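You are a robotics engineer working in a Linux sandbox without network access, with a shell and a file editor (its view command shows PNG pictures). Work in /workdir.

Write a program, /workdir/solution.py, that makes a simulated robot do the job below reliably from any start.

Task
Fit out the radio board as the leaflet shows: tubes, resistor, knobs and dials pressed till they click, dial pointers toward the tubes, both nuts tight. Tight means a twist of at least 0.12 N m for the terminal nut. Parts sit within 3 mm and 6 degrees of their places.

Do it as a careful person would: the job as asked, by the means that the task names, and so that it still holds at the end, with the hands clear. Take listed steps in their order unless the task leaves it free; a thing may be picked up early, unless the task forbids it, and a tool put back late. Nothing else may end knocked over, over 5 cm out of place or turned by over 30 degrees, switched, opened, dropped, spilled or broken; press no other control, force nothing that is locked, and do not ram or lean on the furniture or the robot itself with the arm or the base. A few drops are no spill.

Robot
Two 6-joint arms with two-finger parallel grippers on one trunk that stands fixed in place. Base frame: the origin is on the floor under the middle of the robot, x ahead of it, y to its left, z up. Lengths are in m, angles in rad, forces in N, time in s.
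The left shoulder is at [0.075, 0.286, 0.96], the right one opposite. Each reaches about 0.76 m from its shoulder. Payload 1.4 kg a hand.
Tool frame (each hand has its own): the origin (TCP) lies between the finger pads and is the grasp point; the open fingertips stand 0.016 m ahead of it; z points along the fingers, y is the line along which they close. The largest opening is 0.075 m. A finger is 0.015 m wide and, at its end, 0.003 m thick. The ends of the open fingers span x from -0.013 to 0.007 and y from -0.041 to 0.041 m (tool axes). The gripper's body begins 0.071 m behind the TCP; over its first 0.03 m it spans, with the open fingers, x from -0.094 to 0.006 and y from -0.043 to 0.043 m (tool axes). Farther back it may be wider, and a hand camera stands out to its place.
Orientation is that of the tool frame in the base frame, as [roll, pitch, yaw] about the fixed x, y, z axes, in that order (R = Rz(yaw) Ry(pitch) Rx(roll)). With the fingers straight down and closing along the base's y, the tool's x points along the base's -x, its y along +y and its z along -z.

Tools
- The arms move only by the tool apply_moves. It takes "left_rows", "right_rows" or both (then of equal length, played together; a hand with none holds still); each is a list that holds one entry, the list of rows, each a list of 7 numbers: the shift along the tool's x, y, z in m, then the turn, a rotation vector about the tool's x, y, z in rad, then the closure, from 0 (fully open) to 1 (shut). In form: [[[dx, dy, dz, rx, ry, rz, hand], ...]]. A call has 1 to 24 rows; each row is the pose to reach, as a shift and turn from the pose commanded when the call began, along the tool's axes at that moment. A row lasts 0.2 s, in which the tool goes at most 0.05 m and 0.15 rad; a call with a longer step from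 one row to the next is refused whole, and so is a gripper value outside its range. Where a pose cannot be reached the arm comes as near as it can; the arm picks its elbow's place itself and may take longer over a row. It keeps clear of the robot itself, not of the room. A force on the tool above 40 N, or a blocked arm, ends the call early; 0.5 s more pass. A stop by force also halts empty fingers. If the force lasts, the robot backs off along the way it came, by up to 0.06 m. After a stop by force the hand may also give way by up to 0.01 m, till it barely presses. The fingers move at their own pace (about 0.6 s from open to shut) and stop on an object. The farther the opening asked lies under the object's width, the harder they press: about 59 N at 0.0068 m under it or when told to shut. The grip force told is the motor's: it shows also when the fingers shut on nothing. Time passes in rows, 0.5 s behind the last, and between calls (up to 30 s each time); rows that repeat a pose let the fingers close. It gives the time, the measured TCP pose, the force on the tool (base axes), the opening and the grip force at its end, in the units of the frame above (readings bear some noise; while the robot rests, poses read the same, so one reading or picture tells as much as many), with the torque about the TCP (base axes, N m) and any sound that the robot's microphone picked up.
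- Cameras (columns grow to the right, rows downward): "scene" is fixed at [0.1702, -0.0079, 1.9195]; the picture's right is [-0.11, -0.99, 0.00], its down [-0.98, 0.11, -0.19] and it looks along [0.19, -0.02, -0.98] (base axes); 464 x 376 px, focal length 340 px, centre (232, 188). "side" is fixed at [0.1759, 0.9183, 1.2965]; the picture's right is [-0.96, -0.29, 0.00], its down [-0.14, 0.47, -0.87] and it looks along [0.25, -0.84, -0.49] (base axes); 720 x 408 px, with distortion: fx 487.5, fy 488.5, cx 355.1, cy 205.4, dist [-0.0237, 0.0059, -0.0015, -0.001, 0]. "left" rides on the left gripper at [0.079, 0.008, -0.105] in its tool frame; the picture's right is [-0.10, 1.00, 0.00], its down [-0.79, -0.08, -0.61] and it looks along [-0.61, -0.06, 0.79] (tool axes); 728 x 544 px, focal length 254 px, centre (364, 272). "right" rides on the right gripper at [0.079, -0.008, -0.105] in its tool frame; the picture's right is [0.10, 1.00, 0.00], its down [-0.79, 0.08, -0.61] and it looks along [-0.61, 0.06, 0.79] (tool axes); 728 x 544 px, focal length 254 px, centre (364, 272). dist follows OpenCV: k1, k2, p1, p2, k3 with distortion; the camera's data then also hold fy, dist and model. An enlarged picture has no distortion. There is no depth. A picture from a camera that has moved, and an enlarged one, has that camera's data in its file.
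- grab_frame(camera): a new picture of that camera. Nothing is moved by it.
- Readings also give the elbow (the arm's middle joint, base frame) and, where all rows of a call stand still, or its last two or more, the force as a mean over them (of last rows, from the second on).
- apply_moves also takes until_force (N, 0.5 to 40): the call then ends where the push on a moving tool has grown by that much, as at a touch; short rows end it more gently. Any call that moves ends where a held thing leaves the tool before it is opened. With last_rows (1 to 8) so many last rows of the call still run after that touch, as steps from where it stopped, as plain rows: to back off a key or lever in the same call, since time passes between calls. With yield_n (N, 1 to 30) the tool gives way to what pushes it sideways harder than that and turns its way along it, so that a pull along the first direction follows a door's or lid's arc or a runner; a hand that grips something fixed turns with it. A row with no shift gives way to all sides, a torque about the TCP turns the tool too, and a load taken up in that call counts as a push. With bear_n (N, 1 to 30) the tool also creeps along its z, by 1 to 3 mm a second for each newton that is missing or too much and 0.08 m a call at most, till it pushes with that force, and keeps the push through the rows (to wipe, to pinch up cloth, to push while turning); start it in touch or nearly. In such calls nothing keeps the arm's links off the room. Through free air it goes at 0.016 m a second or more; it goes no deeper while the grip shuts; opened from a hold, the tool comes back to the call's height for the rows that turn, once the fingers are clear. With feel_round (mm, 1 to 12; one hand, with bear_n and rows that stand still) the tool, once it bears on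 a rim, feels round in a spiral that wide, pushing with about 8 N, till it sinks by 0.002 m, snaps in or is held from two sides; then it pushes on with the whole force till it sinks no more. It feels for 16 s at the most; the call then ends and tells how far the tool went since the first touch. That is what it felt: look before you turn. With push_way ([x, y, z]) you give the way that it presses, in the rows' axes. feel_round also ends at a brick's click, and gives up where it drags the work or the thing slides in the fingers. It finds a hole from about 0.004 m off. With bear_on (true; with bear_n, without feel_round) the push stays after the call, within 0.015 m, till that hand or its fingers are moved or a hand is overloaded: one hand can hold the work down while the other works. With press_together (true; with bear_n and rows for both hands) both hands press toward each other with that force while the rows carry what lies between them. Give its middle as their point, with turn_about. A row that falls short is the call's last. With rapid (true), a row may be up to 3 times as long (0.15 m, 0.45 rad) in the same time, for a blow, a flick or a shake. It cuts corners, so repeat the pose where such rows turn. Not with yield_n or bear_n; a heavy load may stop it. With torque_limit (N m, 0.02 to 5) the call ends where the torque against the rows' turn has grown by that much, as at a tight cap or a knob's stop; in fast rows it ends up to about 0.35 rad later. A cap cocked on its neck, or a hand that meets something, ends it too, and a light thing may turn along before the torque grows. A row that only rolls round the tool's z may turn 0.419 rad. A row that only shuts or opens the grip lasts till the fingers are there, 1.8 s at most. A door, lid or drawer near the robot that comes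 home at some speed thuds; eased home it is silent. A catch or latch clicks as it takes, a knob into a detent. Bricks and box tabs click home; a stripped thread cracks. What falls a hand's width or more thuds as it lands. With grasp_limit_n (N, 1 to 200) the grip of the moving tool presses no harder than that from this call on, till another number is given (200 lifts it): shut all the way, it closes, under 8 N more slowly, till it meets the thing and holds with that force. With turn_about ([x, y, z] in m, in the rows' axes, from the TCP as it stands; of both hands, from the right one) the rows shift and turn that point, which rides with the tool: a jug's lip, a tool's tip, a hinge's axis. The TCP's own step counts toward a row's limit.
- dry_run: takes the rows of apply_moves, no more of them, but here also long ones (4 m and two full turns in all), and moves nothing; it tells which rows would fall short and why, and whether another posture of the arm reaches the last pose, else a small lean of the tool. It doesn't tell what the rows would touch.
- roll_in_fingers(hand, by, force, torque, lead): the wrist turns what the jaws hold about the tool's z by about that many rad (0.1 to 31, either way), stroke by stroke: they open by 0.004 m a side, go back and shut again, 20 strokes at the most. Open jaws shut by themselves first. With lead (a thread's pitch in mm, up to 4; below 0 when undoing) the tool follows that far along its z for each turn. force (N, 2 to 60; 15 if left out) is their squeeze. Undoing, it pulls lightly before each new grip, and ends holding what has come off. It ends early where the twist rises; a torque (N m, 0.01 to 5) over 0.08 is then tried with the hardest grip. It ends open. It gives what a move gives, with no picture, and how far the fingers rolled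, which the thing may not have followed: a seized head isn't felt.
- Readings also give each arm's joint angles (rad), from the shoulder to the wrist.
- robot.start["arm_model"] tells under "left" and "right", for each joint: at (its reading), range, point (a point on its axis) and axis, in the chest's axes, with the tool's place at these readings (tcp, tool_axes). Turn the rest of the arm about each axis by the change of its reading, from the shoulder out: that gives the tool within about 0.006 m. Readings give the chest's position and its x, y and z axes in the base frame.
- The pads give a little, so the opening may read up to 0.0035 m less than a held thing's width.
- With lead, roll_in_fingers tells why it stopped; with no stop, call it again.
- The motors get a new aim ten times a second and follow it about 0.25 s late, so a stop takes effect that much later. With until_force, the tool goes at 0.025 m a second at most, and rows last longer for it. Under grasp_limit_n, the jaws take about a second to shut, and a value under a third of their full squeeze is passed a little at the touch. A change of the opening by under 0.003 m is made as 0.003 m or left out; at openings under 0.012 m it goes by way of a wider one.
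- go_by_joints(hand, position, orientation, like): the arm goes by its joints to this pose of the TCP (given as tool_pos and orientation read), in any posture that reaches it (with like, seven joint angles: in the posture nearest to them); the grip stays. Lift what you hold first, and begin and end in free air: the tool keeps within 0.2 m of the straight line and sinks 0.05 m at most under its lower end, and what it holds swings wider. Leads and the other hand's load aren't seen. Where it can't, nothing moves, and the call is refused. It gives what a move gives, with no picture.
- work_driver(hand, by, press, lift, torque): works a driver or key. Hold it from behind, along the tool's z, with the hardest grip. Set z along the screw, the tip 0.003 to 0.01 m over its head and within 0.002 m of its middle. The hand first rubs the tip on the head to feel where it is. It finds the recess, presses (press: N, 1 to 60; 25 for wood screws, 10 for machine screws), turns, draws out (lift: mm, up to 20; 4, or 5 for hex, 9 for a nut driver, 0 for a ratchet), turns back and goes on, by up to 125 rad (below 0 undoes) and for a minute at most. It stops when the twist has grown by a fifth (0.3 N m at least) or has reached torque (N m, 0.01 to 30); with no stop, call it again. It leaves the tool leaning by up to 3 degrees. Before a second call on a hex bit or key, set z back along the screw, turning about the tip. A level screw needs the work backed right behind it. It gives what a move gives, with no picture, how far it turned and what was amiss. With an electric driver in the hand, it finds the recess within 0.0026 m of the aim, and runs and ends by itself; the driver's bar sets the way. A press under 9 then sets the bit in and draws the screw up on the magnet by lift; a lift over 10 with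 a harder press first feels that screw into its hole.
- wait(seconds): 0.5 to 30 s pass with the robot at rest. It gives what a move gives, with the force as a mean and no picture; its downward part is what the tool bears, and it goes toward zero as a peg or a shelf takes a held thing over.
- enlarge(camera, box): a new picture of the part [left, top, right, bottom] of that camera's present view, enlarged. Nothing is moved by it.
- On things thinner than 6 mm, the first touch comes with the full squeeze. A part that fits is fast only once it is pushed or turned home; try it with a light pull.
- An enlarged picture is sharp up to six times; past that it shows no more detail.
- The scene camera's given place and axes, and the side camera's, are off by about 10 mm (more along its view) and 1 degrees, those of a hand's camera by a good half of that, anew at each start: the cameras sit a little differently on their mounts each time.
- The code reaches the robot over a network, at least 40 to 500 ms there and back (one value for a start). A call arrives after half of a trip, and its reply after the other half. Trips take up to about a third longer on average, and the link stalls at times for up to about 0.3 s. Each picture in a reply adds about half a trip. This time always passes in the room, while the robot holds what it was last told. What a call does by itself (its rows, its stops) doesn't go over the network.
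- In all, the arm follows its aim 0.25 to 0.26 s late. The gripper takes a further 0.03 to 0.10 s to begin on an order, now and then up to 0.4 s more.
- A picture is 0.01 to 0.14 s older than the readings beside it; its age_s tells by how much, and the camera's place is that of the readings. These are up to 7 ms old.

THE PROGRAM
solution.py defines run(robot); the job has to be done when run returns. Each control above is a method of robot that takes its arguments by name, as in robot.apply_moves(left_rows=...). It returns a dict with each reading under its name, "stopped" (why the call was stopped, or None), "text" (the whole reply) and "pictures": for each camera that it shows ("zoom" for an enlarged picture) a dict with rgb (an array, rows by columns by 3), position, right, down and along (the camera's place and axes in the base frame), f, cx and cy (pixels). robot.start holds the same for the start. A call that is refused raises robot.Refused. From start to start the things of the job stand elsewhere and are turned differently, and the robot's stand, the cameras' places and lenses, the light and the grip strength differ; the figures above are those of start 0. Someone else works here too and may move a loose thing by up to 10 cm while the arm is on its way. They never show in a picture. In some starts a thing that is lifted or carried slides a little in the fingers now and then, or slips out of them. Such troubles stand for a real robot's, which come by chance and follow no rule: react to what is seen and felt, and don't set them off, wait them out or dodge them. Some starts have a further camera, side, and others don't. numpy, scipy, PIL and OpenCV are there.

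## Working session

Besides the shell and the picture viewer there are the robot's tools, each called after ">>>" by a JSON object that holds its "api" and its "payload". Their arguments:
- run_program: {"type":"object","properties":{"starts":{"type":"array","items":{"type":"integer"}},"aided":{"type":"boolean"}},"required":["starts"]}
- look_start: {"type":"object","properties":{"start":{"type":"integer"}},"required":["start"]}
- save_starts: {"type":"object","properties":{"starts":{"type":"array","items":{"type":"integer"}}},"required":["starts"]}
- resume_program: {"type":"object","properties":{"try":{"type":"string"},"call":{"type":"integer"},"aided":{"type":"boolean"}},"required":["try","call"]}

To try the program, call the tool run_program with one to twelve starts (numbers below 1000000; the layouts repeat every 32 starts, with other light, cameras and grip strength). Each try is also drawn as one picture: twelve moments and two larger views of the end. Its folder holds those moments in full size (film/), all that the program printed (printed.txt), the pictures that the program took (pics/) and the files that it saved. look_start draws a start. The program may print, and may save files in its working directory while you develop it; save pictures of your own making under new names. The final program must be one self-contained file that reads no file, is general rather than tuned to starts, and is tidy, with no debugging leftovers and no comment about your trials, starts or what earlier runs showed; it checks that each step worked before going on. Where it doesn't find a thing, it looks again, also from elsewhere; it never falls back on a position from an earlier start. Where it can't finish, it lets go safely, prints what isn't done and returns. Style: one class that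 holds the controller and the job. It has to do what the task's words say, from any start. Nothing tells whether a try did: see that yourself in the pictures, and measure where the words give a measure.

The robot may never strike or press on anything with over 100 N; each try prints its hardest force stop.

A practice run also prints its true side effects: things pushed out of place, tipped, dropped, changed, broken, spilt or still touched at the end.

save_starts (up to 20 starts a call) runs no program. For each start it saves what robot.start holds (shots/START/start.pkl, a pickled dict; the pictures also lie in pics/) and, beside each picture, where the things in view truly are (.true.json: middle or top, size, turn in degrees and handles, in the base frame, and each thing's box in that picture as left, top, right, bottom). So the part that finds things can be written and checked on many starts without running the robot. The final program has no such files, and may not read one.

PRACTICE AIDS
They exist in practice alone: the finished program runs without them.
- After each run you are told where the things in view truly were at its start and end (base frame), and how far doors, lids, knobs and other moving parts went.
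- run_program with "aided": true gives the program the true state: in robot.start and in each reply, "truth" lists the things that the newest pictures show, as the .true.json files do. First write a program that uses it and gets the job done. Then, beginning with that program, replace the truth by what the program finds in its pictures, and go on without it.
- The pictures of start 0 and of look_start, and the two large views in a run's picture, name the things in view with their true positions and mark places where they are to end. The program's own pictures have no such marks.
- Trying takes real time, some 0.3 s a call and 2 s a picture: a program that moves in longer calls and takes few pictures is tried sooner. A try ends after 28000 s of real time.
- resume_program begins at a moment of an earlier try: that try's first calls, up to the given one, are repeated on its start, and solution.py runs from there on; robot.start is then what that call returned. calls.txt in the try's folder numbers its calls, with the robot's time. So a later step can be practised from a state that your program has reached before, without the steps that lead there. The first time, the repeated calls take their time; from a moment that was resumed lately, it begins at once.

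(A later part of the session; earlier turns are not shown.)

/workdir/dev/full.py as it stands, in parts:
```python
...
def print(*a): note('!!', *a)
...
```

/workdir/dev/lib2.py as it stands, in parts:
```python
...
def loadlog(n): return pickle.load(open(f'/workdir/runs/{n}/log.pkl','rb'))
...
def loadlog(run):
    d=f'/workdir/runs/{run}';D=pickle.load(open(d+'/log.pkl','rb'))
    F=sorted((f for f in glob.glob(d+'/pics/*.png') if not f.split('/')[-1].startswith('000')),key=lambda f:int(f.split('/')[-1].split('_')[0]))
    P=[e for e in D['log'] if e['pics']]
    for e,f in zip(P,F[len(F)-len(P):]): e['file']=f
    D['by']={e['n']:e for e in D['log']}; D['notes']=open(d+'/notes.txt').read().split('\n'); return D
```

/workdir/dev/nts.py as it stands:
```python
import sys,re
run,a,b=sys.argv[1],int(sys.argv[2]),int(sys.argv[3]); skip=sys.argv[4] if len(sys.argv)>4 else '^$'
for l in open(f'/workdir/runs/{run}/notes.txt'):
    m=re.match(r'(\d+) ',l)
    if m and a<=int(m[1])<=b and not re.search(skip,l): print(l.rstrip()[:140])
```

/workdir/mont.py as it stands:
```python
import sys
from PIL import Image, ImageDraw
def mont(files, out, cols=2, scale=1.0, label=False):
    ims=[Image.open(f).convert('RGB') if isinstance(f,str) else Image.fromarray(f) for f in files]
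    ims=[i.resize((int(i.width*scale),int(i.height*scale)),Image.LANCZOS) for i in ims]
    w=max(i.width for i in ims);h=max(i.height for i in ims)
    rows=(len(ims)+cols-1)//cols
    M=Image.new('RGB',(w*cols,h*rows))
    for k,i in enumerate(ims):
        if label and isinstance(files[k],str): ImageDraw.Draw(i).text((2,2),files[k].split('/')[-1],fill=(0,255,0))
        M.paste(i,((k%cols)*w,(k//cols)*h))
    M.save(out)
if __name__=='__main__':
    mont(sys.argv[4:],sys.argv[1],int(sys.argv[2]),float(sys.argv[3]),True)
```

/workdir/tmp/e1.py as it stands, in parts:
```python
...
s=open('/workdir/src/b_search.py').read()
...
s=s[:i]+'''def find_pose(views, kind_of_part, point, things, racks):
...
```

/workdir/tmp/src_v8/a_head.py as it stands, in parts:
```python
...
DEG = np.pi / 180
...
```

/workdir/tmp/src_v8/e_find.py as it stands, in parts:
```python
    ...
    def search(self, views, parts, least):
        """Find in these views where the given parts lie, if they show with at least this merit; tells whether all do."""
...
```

View /workdir/tmp/m.png

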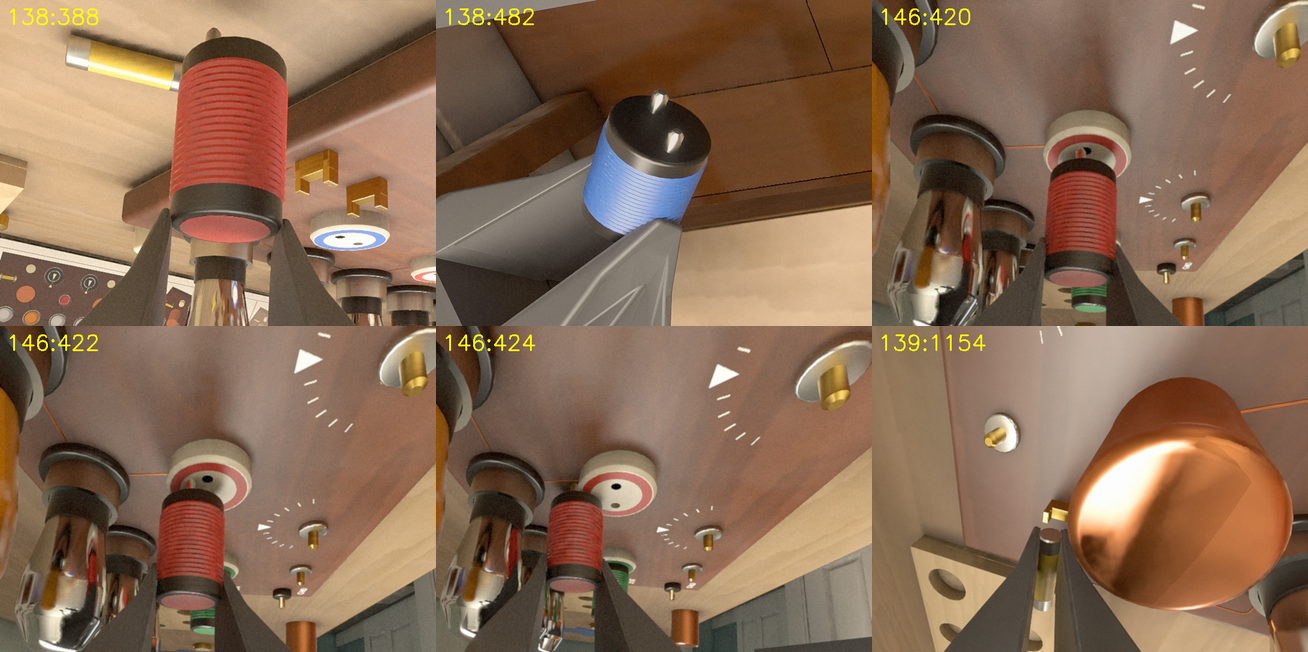

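```bash
cd /workdir && cat > tmp/v9.py <<'E'
exec(open('/workdir/dev/lib2.py').read())
for run,a,b in (('034_start146',400,425),('034_start139',1140,1157)):
    D=loadlog(run)
    print(run,[('%d:%.0e'%(v['n'],abs(v['grasp'][:3,:3]@v['grasp'][:3,:3].T-np.eye(3)).max())) for v in D['views'] if a<=v['n']<=b])
for v in D['views']:
    if 1086<=v['n']<=1134:
        l=[x for x in D['notes'] if x.startswith('%d  '%v['n']) and ('align' in x or 'probe' in x)]
        print(v['target']/DEG,(v['angles']-v['target'])/DEG,l[0][:36] if l else '')
E
OMP_NUM_THREADS=1 python tmp/v9.py
```

```text
034_start146 ['400:2e-06', '403:7e-06', '406:2e-05', '408:6e-05', '410:2e-04', '413:6e-04', '416:2e-03', '418:5e-03', '420:1e-02', '422:4e-02', '424:1e-01']
034_start139 ['1140:6e-05', '1142:2e-04', '1145:5e-04', '1147:2e-03', '1149:5e-03', '1151:1e-02', '1154:4e-02', '1156:1e-01']
[ 60.47  69.27  37.15  55.14  15.17 -33.16] [ 0.14  0.64 -0.27  0.09  0.07  0.25] 1089  align [-2.1 0.5 -3.2] [-0.3 -0
[ 60.5   69.63  35.7   55.98  15.01 -33.5 ] [-0.07  0.44 -1.    0.34 -0.36 -0.09] 1091  align [1.7 -2.5 4.8] [0.5 0.8 
[ 60.65  69.82  36.12  55.83  15.32 -32.81] [ 0.05  0.84 -1.24  0.47  0.2   0.05] 1093  align [-0.8 -0.3 -0.5] [-0.6 -
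[ 60.66  70.06  37.35  54.37  15.32 -32.79] [ 0.04  0.57 -0.94  0.09  0.31 -0.03] 1095  probe [0.1 -1.7 4.9] (-7.00 -1
[ 60.65  69.82  36.12  55.86  15.32 -32.81] [ 0.1   0.8  -1.85  0.84  0.05  0.03] 1098  align [1.9 -2.2 2.7] [-0.0 0.0
[ 60.76  68.47  39.41  53.97  15.35 -32.73] [ 0.03  0.71 -2.25  1.1   0.    0.  ] 1100  align [0.9 -1.1 2.4] [-0.3 0.2
[ 60.83  68.33  40.1   53.57  15.44 -32.8 ] [ 0.01  0.61 -1.28  0.65 -0.26  0.06] 1102  align [-1.8 1.4 -2.9] [-0.2 -0
[ 60.82  68.8   38.84  54.35  15.42 -32.9 ] [-0.04  0.36 -0.57  0.1  -0.11  0.09] 1104  align [-1.4 0.4 -2.6] [-0.3 -0
[ 60.84  68.88  38.38  54.64  15.36 -33.07] [-0.03  0.78 -1.3   0.53 -0.31 -0.24] 1106  align [-0.2 0.3 -1.8] [0.3 -0.
[ 60.85  69.12  39.31  53.48  15.37 -33.06] [-0.04  0.66 -1.89  1.03 -0.13 -0.21] 1108  probe [-0.2 1.2 7.3] (7.30 11.
[ 60.84  68.88  38.39  54.66  15.36 -33.07] [-0.02  1.29 -2.14  1.11 -0.36 -0.13] 1111  align [-1.7 2.7 -2.9] [0.0 -0.
[ 60.63  69.63  36.21  55.78  15.17 -33.35] [ 0.04  0.24  0.02 -0.28 -0.32  0.01] 1113  align [-0.1 0.9 -0.2] [0.2 0.3
[ 60.64  69.87  37.5   54.26  15.17 -33.34] [ 0.12  0.39 -1.09  0.34  0.02  0.04] 1115  probe [1.9 -1.1 7.8] (-3.20 -5
[ 60.63  69.63  36.21  55.8   15.17 -33.35] [-0.11  0.68 -1.97  0.82 -0.27 -0.1 ] 1118  align [4.0 -2.7 5.0] [0.1 0.6 
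[ 60.74  68.44  39.76  53.95  15.48 -32.95] [-0.05  0.4  -0.73  0.26 -0.02 -0.02] 1120  align [-2.3 0.6 -2.9] [-0.1 -0
[ 60.75  68.58  38.99  54.33  15.33 -33.12] [ 0.03  0.43 -1.26  0.58  0.03  0.2 ] 1122  align [0.9 0.0 1.2] [-0.2 -0.1
[ 60.76  68.98  40.3   52.64  15.33 -33.1 ] [ 0.06  0.51 -2.15  1.39  0.07  0.21] 1124  probe [-1.6 0.9 7.1] (-5.60 -1
[ 60.75  68.58  38.99  54.35  15.33 -33.12] [-0.    0.65 -0.58  0.09 -0.21 -0.11] 1127  align [-3.1 2.2 -3.9] [0.0 -0.
[ 60.68  70.1   35.06  56.57  15.21 -33.22] [ 0.    0.65 -1.48  0.7   0.01 -0.06] 1129  align [1.0 -1.2 3.7] [0.4 0.1 
[ 60.72  69.68  36.47  55.61  15.24 -32.91] [ 0.01  1.14 -1.81  0.82 -0.12 -0.05] 1131  align [0.1 0.2 -1.7] [0.2 -0.1
[ 60.73  69.89  37.5   54.39  15.24 -32.9 ] [ 0.02  0.37 -1.17  0.7  -0.06 -0.04] 1133  probe [-0.3 0.6 7.1] (3.60 7.7
```

```bash
cd /workdir && cat > tmp/w1.py <<'E'
import glob,re
for d in sorted(glob.glob('/workdir/runs/03[134]_*')):
    L=open(d+'/notes.txt').read().split('\n'); on=False; s=''
    for l in L:
        if ' == ' in l: on='resistor' in l
        if not on: continue
        if ' insert ' in l: s+=' |'+' '.join(l.split()[3:10:2])+':'
        m=re.search(r'probe (\[.*?\])',l)
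        if m: s+=m[1]
        if ' press ' in l: s+='*' if 'snap' in l else '.'
        m=re.search(r'pull (\S+) (\S+)',l)
        if m: s+=f'pull {m[1]} {m[2]}'
    if s: print(d[-3:],s[:230])
E
python tmp/w1.py; python dev/nts.py 034_start131 395 460 'board|align' | cut -c1-150 | head -40
```

```text
t64  |28 7 3 -28:[-0.6 0.1 3.2]*
t70  |27 -55 20 17:[-0.2 1.2 3.7]........pull -0.16 False |23 -28 10 21:[-0.2 0.8 4.6]*
t71  |7 164 -2 -6:[0.1 -0.0 4.2]...*
t72  |39 -14 -7 -38:[0.3 0.6 3.3]........pull -3.19 False |31 -9 -4 -30:[-0.2 -0.6 2.9]*
t77  |3 -81 3 0:[-1.0 1.4 5.7][-0.0 -0.9 2.8]*
t82  |27 37 15 -22:[0.3 -1.0 3.0]*
100  |33 -2 -6 -32:[-0.5 0.1 3.8]*
101  |4 88 4 -1:[0.3 0.5 5.6]........pull 5.72 False |4 47 2 -3:[0.2 -0.0 4.1]*
103  |30 -7 -3 -30:[-0.3 0.2 3.7]..*
104  |14 126 -11 -8:[-0.3 -0.4 4.1]*
107  |16 45 11 -12:[4.3 0.6 1.9][1.9 5.4 3.7] |19 73 18 -6:[-0.2 0.4 4.6]*
109  |5 94 -5 -0:[0.1 1.6 3.4][-0.5 -1.7 2.7][0.1 -1.2 1.9]*
111  |28 -59 23 15:[0.5 0.3 2.8]*
112  |19 -17 -5 -19:[0.4 -0.1 2.3]*
113  |27 16 6 -26:[-0.0 0.3 3.1]*
t97  |28 10 5 -27:[-0.2 -1.3 2.6]*
t98  |7 100 -6 -1:[-0.6 -0.0 3.7]*
t99  |14 -154 6 -13:[-0.2 0.9 4.4]*
128  |3 -113 3 -1:[0.5 0.6 3.2]*
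131  |16 -141 10 -13:[-0.5 -0.0 3.6]........pull 3.22 False |33 -14 -6 -32:[-0.3 -0.2 3.8]*
134  |16 150 -7 -14:[-0.2 0.3 3.7]*
137  |2 169 -0 -2:[-1.4 0.0 4.7]*
139  |18 7 2 -18:[0.1 -1.7 4.9][-0.2 1.2 7.3][1.9 -1.1 7.8][-1.6 0.9 7.1][-0.3 0.6 7.1][0.7 -1.4 4.5][0.0 1.4 7.8]
140  |32 -7 -3 -32:[-0.2 -0.1 4.4]*
142  |8 135 -6 -5:[-1.0 0.3 4.9]........pull 4.73 False |33 -3 -2 -32:[-0.5 -0.6 4.0]........pull -0.89 False |8 125 -6 -4:[-0.4 -0.4 4.1]*
144  |19 15 5 -18:[-1.1 -1.2 4.3][0.5 0.1 3.3]*
396 found silvered tube ([282.8 651.2 758.2])
399 examine left (0.44 0.34) 1.00 [1.1 12.7 -0.2] 0.96
401 examine left (0.44 0.37) 1.00 [5.2 10.5 -0.2] 0.98
407 identify [282.8 651.2 758.2] 0.45 ([275.1 664.6 756.4] 85.77)
413 identify [275.1 664.6 756.4] 0.40 ([274.2 673.2 757.1] 85.84)
442 found silvered tube ([284.1 659.7 758.2])
445 examine left (0.45 0.42) 1.00 [-7.2 4.8 -0.0] 1.00
447 examine left (0.45 0.39) 1.00 [1.3 4.6 -0.0] 1.00
453 identify [284.1 659.7 758.2] 0.38 ([273.1 674.3 758.3] 85.92)
453 !! silvered tube: it is not to be found
455 watch ()
455 arrivals ([475.0 310.0 740.0] [387.5 -65.0 740.0] [497.5 -685.0 740.0])
```

```bash
cd /workdir && python dev/nts.py 034_start131 0 560 'board|align|held|see |sight|cpu|press|destination|plan|detour|probe|gripped' | cut -c1-140 | awk '!/^[0-9]+ found (green|red|blue|can|dial|knob|nut|resistor)/' | head -80
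```

```text
41 scene (0.82 [-14.6 -0.9 19.9 -0.6 0.6 0.0])
70 found amber tube ([563.6 167.6 758.2])
70 found silvered tube ([584.3 411.8 758.0] [302.1 470.8 758.1] [201.5 316.3 790.0] [284.7 659.7 758.2])
73 watch ()
73 == 0 (silvered tube) t 164.70
75 examine left (0.82 0.41) 1.00 [-0.0 1.0 0.0] 1.00
75 grasp left lean 26 to 66 cam -22 tilt 12
91 insert lean 63 to -70 cam 63 tilt -0
112 examine left (0.89) 1.00 [-0.1 -0.8 -1.0] 1.00
112 watch ()
112 == 1 (silvered tube) t 225.30
114 examine left (0.73 0.48) 1.00 [2.5 -0.2 -0.2] 1.00
114 grasp left lean 7 to -160 cam -7 tilt 0
135 down 86.00 lean 20 to -33 cam -7 tilt -19 0.00
137 examine left (0.75 0.39) 1.00 [-3.1 0.0 -0.3] 1.00
137 grasp left lean 24 to 67 cam -23 tilt 4
154 insert lean 63 to 20 cam 63 tilt -0
174 watch ()
174 == 2 (silvered tube) t 318.30
176 examine left (0.39) 1.00 [-7.0 3.6 -0.0] 1.00
178 examine left (0.40) 1.00 [-1.4 2.4 0.0] 1.00
180 watch ()
180 arrivals ()
186 identify [201.5 316.3 740.0] 0.45 ([192.0 309.9 789.7] 0.35)
193 identify [192.0 309.9 789.7] 0.43 ([223.5 308.4 759.8] 86.05)
200 identify [223.5 308.4 759.8] 0.42 ([203.6 309.8 785.9] 0.14)
206 found silvered tube ([198.6 310.8 758.0])
208 examine left (0.71 0.43) 1.00 [-0.1 0.5 -0.5] 1.00
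208 drag inf left lean 56 to 120 cam 0 tilt 56 [47.2 -58.5 0.0]
208 drag inf left lean 52 to 5 cam 52 tilt 0 [-35.5 -24.9 0.0]
210 examine left (0.86) 1.00 [-0.3 -2.5 -0.6] 1.00
210 grasp left lean 11 to -53 cam 11 tilt 0
229 down 0.00 lean 11 to 4 cam 11 tilt 0 0.00
233 examine left (0.72 0.42) 1.00 [-0.8 0.4 -0.3] 0.99
233 grasp left lean 33 to -171 cam -33 tilt 1
247 insert lean 53 to 25 cam 53 tilt 1
265 watch ()
265 == 3 (silvered tube) t 528.50
267 examine left (0.00 0.34) 1.00 [12.8 1.1 -0.1] -0.99
269 examine left (0.39 0.37) 1.00 [0.7 0.2 -0.0] 1.00
271 watch ()
271 arrivals ([300.0 600.0 740.0] [380.0 100.0 740.0])
277 identify [300.0 600.0 740.0] 0.27 ([275.1 639.1 756.6] 85.89)
285 identify [380.0 100.0 740.0] 0.48 ([380.9 98.2 822.1] 134.42)
292 identify [284.7 659.7 740.0] 0.42 ([289.6 659.7 756.6] 85.78)
301 identify [380.9 98.2 822.1] 0.44 ([386.4 100.7 820.4] 132.49)
308 identify [386.4 100.7 820.4] 0.46 ([387.6 110.9 823.5] 7.74)
314 found silvered tube ([415.7 697.8 785.0])
316 examine left (0.38) 1.00 [-9.5 0.8 -0.0] 1.00
318 examine left (0.32) 1.00 [-1.3 -7.0 0.0] 1.00
325 identify [415.7 697.8 785.0] 0.32 ([424.3 674.9 759.2] 85.89)
354 found silvered tube ([284.8 659.9 758.2])
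357 examine left (0.37 0.43) 1.00 [-12.2 14.3 -0.0] -0.99
359 examine left (0.39 0.46) 1.00 [-0.5 -1.7 -0.0] -0.96
361 examine left (0.40 0.40) 1.00 [-9.3 3.5 -0.0] 1.00
367 identify [284.8 659.9 758.2] 0.41 ([283.5 662.1 758.1] 86.27)
396 found silvered tube ([282.8 651.2 758.2])
399 examine left (0.44 0.34) 1.00 [1.1 12.7 -0.2] 0.96
401 examine left (0.44 0.37) 1.00 [5.2 10.5 -0.2] 0.98
407 identify [282.8 651.2 758.2] 0.45 ([275.1 664.6 756.4] 85.77)
413 identify [275.1 664.6 756.4] 0.40 ([274.2 673.2 757.1] 85.84)
442 found silvered tube ([284.1 659.7 758.2])
445 examine left (0.45 0.42) 1.00 [-7.2 4.8 -0.0] 1.00
447 examine left (0.45 0.39) 1.00 [1.3 4.6 -0.0] 1.00
453 identify [284.1 659.7 758.2] 0.38 ([273.1 674.3 758.3] 85.92)
453 !! silvered tube: it is not to be found
455 watch ()
455 arrivals ([475.0 310.0 740.0] [387.5 -65.0 740.0] [497.5 -685.0 740.0])
461 identify [475.0 310.0 740.0] 0.72 ([458.5 335.2 791.5] 0.12)
463 examine left (0.72) 1.00 [-0.5 1.3 -0.3] 1.00
463 grasp left lean 36 to 52 cam 36 tilt 0
473 insert lean 36 to -47 cam 36 tilt -1
497 watch ()
497 == 4 (amber tube) t 1107.80
499 examine left (0.84 0.39) 1.00 [-0.7 -1.9 -0.0] 1.00
499 grasp left lean 32 to -82 cam -5 tilt -31
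516 down 86.00 lean 10 to 53 cam -4 tilt 9 0.00
518 examine left (0.83 0.32) 1.00 [-3.2 -2.5 0.8] 1.00
518 grasp left lean 29 to -63 cam -29 tilt 0
536 insert lean 57 to 3 cam 57 tilt 2
```

```bash
cd /workdir && cat src/b_search.py
```

```text
# Searching the table. Tints are differences from the wood in brightness, red over green and blue over green.
TINT = np.float32([(0.12, 0.12, 0.12), (1, -1, 0), (0, -1, 1)])
TINTS = {"dark": (-0.16, -0.08, 0.1), "grey": (0, -0.09, 0.11), "pale": (0.1, -0.08, 0.06),
         "green": (-0.07, -0.42, -0.13), "red": (-0.09, 0.45, 0.04), "blue": (-0.05, -0.24, 0.38),
         "copper": (-0.12, 0.32, -0.4), "amber": (0.02, 0.12, -0.26), "yellow": (0, -0.02, -0.25)}
RACKS = ((125, 195, 14), (52, 185, 10), (36, 56, 12))
LEAFLET = turn(Y, 30 * DEG) @ shift(0.2), 0.2, 0.212, 0, 0.3


def overhead(views, height, feature):
    """Mean over the views of a feature of their colours, mapped at a height over the table."""
    total, weights = 0, 0.3
    for view in views:
        pixels = map_pixels(view, TABLE + height)
        nearness = np.float32(0.4 / length(MAP - view.pose[:3, 3])) ** 3
        weight = nearness * (cv2.erode(sample(view.clear, pixels), np.ones((5, 5))) == 255)
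        total = total + weight * feature(view, np.log(sample(blurred(view, 0.7), pixels) + 1e-3))
        weights = weights + weight
    return total / weights


def slopes(views, height, channels, faint):
    """Map of the way, as a complex number, in which a mix of the colour channels rises."""
    def feature(_, colours):
        along, across = np.gradient(blur(colours @ np.float32(channels), 0.8))
        return (along + 1j * across) / np.sqrt(along ** 2 + across ** 2 + faint ** 2)
    return overhead(views, height, feature)


def spot_outline(slope, edges, yaws, allowed):
    """Pose on the table at which the slope rises most clearly across all these edges, and how clearly."""
    inward = 1j * (edges[:, 3] + 1j * edges[:, 4])

    def terms_at(yaw):
        rises = {way: (slope * np.complex64(np.exp(-1j * yaw) / way)).real for way in set(inward)}
        return [(rises[way], *edge[:2]) for way, edge in zip(inward, edges)]
    return match(terms_at, np.multiply(yaws, DEG), allowed, 1)[0]


def spot_furniture(views, board):
    """Obstacles for the wall and the leaflet, those for the racks, and a map of the table's top."""
    def straight(span):
        return outline_edges([(0, span / 2, 0), (0, -span / 2, 0)], SHINY, 40)[:40]

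    ground, raised = (slopes(views, height, (0, 0.5, 0.5), 0.02) for height in (0, 0.01))
    square = np.arange(-3, 3.1, 0.5)
    _, front = spot_outline(ground, straight(1000), square, (abs(MAP_Y - 0.07) < CELL) & (MAP_X < board[0, 3]))
    _, wall = spot_outline(slopes(views, 0, (-1, 0, 1), 0.01), straight(450), square - 90,
                           (abs(MAP_X - 0.6) < CELL) & (MAP_Y < -0.4))
    _, leaflet = spot_outline(ground, straight(420), range(-25, 25), MAP_X > board[0, 3] + 0.1)
    blocks = [block(wall @ shift(0.495), 0.5, 1, 0, 1), block(leaflet @ LEAFLET[0], *LEAFLET[1:])]
    table = (carry(invert(front), MAP)[..., 0] > 0) & (MAP_X < 0.83)
    for width, span, height in RACKS:
        free = table & (room_on_map(blocks + [place_block(board, BOARD_BLOCKS[0])]) > 0.4 * width * MM)
        corners = np.array([(1, 1, 0), (-1, 1, 0), (-1, -1, 0), (1, -1, 0)]) * (width / 2, span / 2, 0)
        clarity, rack = spot_outline(raised, outline_edges(corners, SHINY, 6), range(-90, 90, 3), free)
        if clarity > 0.5:
            blocks.append(block(rack, width / 2 * MM, span / 2 * MM, 0, height * MM))
    return blocks[:2], blocks[2:], table


def gap_to(blocks, points):
    """Distance from points to these obstacles alone, up to 0.05."""
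    return distance_to([place_block(shift(z=0.05), item) for item in blocks], points + (0, 0, 0.05))


def room_on_map(blocks):
    return gap_to(blocks, MAP + (0, 0, 5 * MM))


def wood_map(view, table, blocks):
    """The tint of the bare table around each cell in this view, and its usual tint."""
    spots = MAP[::2, ::2]
    pixels = project(view, spots)
    bare = table[::2, ::2] & (sample(view.clear, pixels) == 255)
    for share in (0.01, 0.05, 0.15, 0.4):
        bare &= distance_to(blocks, spots + share * (view.pose[:3, 3] - spots)) > 0
    tints = np.log(sample(view.image, pixels) + 1e-3) @ TINT.T
    # A chequer fills the rest: it leaves a median alone.
    chequer = 255 * (np.indices(bare.shape).sum(0) % 2)[..., None]
    coded = np.where(bare[..., None], np.clip(tints * 250 + 128, 0, 255), chequer).astype(np.uint8)
    median = np.float32(cv2.medianBlur(coded, 25))
    known = np.float32((median % 255 > 0).all(-1)) + 1e-6
    wood = (blur(median * known[..., None], 2) / blur(known, 2)[..., None] - 127.5) / 250
    return cv2.resize(wood, MAP_X.shape[::-1]), np.median(tints[bare], 0) if bare.any() else 0.0


def tint_maps(views, height):
    """For each tint, a map of how much the views agree that it is there at this height."""
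    known = np.float32(list(TINTS.values()))

    def feature(view, colours):
        tints = colours @ TINT.T - view.wood
        # Glare pales the wood, and with it the difference in hue between wood and part.
        paled = (view.usual - view.wood) * np.float32((0, 1, 1))
        along = (tints @ known.T + (tints * paled).sum(-1, keepdims=True)) / np.sqrt(
            (known ** 2).sum(1) + 2 * paled @ known.T + (paled ** 2).sum(-1, keepdims=True) + 1e-6)
        alike = np.maximum(along, 0) / np.sqrt((tints ** 2).sum(-1, keepdims=True) + 0.035 ** 2)
        too_blue = np.clip((tints[..., 2:] - known[:, 2]) / 0.06 - 1.2, 0, 1) * (known[:, 2] > 0.05) * (known[:, 2] < 0.2)
        return np.moveaxis(np.float32(alike ** 8 * (1 - too_blue)), -1, 0)
    return dict(zip(TINTS, overhead(views, height, feature)))


def spot_parts(maps, kind_of_part, rest, room, count):
    """Likely places of a part that rests in this way, judged by its tints alone: scores and poses to try."""
    terms, cells, bare = [], kind_of_part.radius / CELL, np.float32(room > 10 * MM)
    for along, names in kind_of_part.looks:
        x, y, z, _ = rest @ (0, 0, along * MM, 1)
        level = maps[min(maps, key=lambda height: abs(height - z))]
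        inside, around = np.minimum(sum(level[name] for name in names.split()), 1), np.minimum(sum(level.values()), 1)
        around = blur(around * bare, 1.8 * cells) / (blur(bare, 1.8 * cells) + 0.05)
        terms.append((blur(inside * bare, 0.45 * cells) - 0.6 * around, x, y))
    yaws = [0.0] if is_upright(rest) else np.arange(0, 360, 10) * DEG
    ends = np.linspace(0, 2 * np.pi, 1 if is_upright(rest) else 8 if kind_of_part.extras else 2, endpoint=False)
    return [(score, pose @ turn(Z, ends) @ rest)
            for score, pose in match(lambda _: terms, yaws, room > 0.6 * kind_of_part.radius, count) if score > 0.02]


def check_part(views, kind_of_part, pose):
    """Fit a part's outline in the views that show it best: the share of its edges that were found, and its pose."""
    corners = corners_of(kind_of_part, pose)
    views = sorted((view for view in views if (sample(view.clear, project(view, corners)[None]) == 255).sum() > 4),
                   key=lambda view: length(eye_in(view, pose)) / view.focal)[:3]
    share = 0.0
    for spread, reaches in ((10, (14, 9, 5, 3)), (5, (8, 4, 2))):
        if views:
            prior = resting(kind_of_part, pose, spread, 0.3, 0.2, 1.5 * spread)
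            fits = [fit_edges([view], lambda eye: solid_edges(kind_of_part.solid, eye, np.array(SHINY), 1.5 * MM),
                              pose, prior, reaches, 0.5 * MM) for view in views]
            steps = [to_step(invert(pose) @ settle_spin(kind_of_part, fit.pose, pose)) for fit in fits]
            shares = np.array([fit.share for fit in fits])
            pose, share = pose @ to_pose(np.average(steps, 0, shares ** 6 + 1e-12)), shares.mean()
        if share < 0.3:
            break
    return share, pose


def search_parts(views, maps, kind_of_part, table, taken, doubt, count, least):
    """The most convincing poses of so many parts of a kind, or of fewer if no more have the least merit."""
    doubtful, chosen, taken = [], [], list(taken)

    def choose(pose):
        if (gap_to(taken, carry(pose, kind_of_part.balls[:, :3])) > 0.6 * kind_of_part.balls[:, 3]).all():
            chosen.append(pose)
            taken.extend(blocks_of(kind_of_part, pose))

    for rest in kind_of_part.rests:
        for score, guesses in spot_parts(maps, kind_of_part, rest, room_on_map(taken) * table, 4 * count + 14):
            if len(chosen) < count:
                share, pose = max((check_part(views, kind_of_part, guess) for guess in guesses), key=first_of)
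                merit = share + min(score, 0.3) - doubt.flat[length(MAP - pose[:3, 3]).argmin()]
                doubtful.append((merit, pose))
                if merit > 0.95:
                    choose(pose)
    for merit, pose in sorted(doubtful, key=first_of, reverse=True):
        if merit > least:
            choose(pose)
    return chosen[:count]


def compare_views(before, after):
    """Images of how much has changed in a fixed view, and of how much of that stands out from the ground now."""
    old, new, near = blurred(before, 0.7), blurred(after, 0.7), np.ones((3, 3))
    old = old * np.median(new / old, (0, 1))
    change = length(np.maximum(np.maximum(new - cv2.dilate(old, near), cv2.erode(old, near) - new), 0))
    change = np.minimum(change, 0.15) * np.where(after.clear == 255, np.float32(1), 0.3)
    return change, np.minimum(change, length(new - cv2.medianBlur(np.uint8(new * 250), 31) / np.float32(250)))


def change_on(view, change, part):
    """Mean change over a part's outline."""
    spokes = 0.7 * np.vstack([np.eye(3), -np.eye(3)])
    points = part.kind.balls[:, None, :3] + part.kind.balls[:, None, 3:] * spokes
    return sample(change, project(view, carry(part.pose, points))).mean()


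def spot_arrivals(arrivals, kind_of_part):
    """Up to three points, clearest first, at which a map shows something new of about a part's size."""
    size = max(kind_of_part.radius, kind_of_part.height / 2)
    level, points = blur(arrivals, 0.3 * size / CELL), []
    while level.max() > 0.004 and len(points) < 3:
        points.append(MAP[np.unravel_index(level.argmax(), level.shape)])
        level = level * (length(MAP - points[-1]) > size + 0.025)
    return points


def overlap(kind_of_part, poses, things):
    """How deep the core of a part at these poses lies in other things."""
    core = np.minimum(kind_of_part.balls[:, 3], kind_of_part.height / 4)
    return (core - gap_to(things, carry(poses, kind_of_part.balls[:, :3]))).max(-1)


def find_pose(views, kind_of_part, point, things, racks):
    """Share and pose of a part that lies anyhow near a point: on the table, on other things or against them."""
    def edges_for(eye):
        return solid_edges(kind_of_part.solid, eye, np.array(SHINY), max(kind_of_part.radius / 7, 1.5 * MM))

    def merit(fit):
        return fit.count - 0.4 * fit.sought if overlap(kind_of_part, fit.pose, things) < 3 * MM else -np.inf

    def narrow(poses, *stages):
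        fits = []
        for spreads, reaches, kept in stages:
            fits = sorted((fit_edges(views, edges_for, pose, resting(kind_of_part, pose, *spreads), reaches, 0.7 * MM)
                           for pose in poses), key=merit, reverse=True)[:kept]
            poses = [fit.pose for fit in fits]
        return fits

    def scatter(rests, radius):
        count = 1 + int(4 * (radius / (15 * MM)) ** 2)
        spots = radius * np.sqrt(np.arange(count) / count) * np.exp(2.4j * np.arange(count)) + point[0] + 1j * point[1]
        return [shift(spot.real, spot.imag, TABLE) @ turn(Z, yaw + k) @ rest for k, spot in enumerate(spots) for rest in rests
                for yaw in np.linspace(0, 2 * np.pi, max(1, round(11 * length(rest[:2, 2]))), endpoint=False)]

    def is_borne(pose):
        return (gap_to(things + racks, carry(pose, kind_of_part.balls[:, :3])) - kind_of_part.balls[:, 3]).min() < 4 * MM

    rests = [*laid(kind_of_part, kind_of_part.tilts[:, 0]), *kind_of_part.rests[2:]]
    level = narrow(scatter(rests, 12 * MM + 0.35 * kind_of_part.height),
                   ((10, 0.5, 0.3, 14), (14, 8), 30), ((5, 1, 0.4, 8), (7, 4), 8), ((3, 1, 0.4, 5), (4, 2), 1))
    stacks = [shift(z=np.arange(20) * 3 * MM) @ pose for pose in scatter(laid(kind_of_part, np.arange(0, 181, 30) * DEG), 16 * MM)]
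    raised = [stack[np.argmax(overlap(kind_of_part, stack, things + racks) < 0)] for stack in stacks]
    leaning = narrow(filter(is_borne, raised),
                     ((10, 6, 12, 12), (14, 8), 50), ((5, 4, 8, 8), (7, 4), 20), ((3, 3, 5, 5), (4, 2), 10))
    options = [(merit(fit) + 0.04 * fit.sought, fit) for fit in level] + [(merit(fit), fit) for fit in leaning if is_borne(fit.pose)]
    score, fit = max(options, key=first_of)
    return fit.share * np.isfinite(score), fit.pose
```

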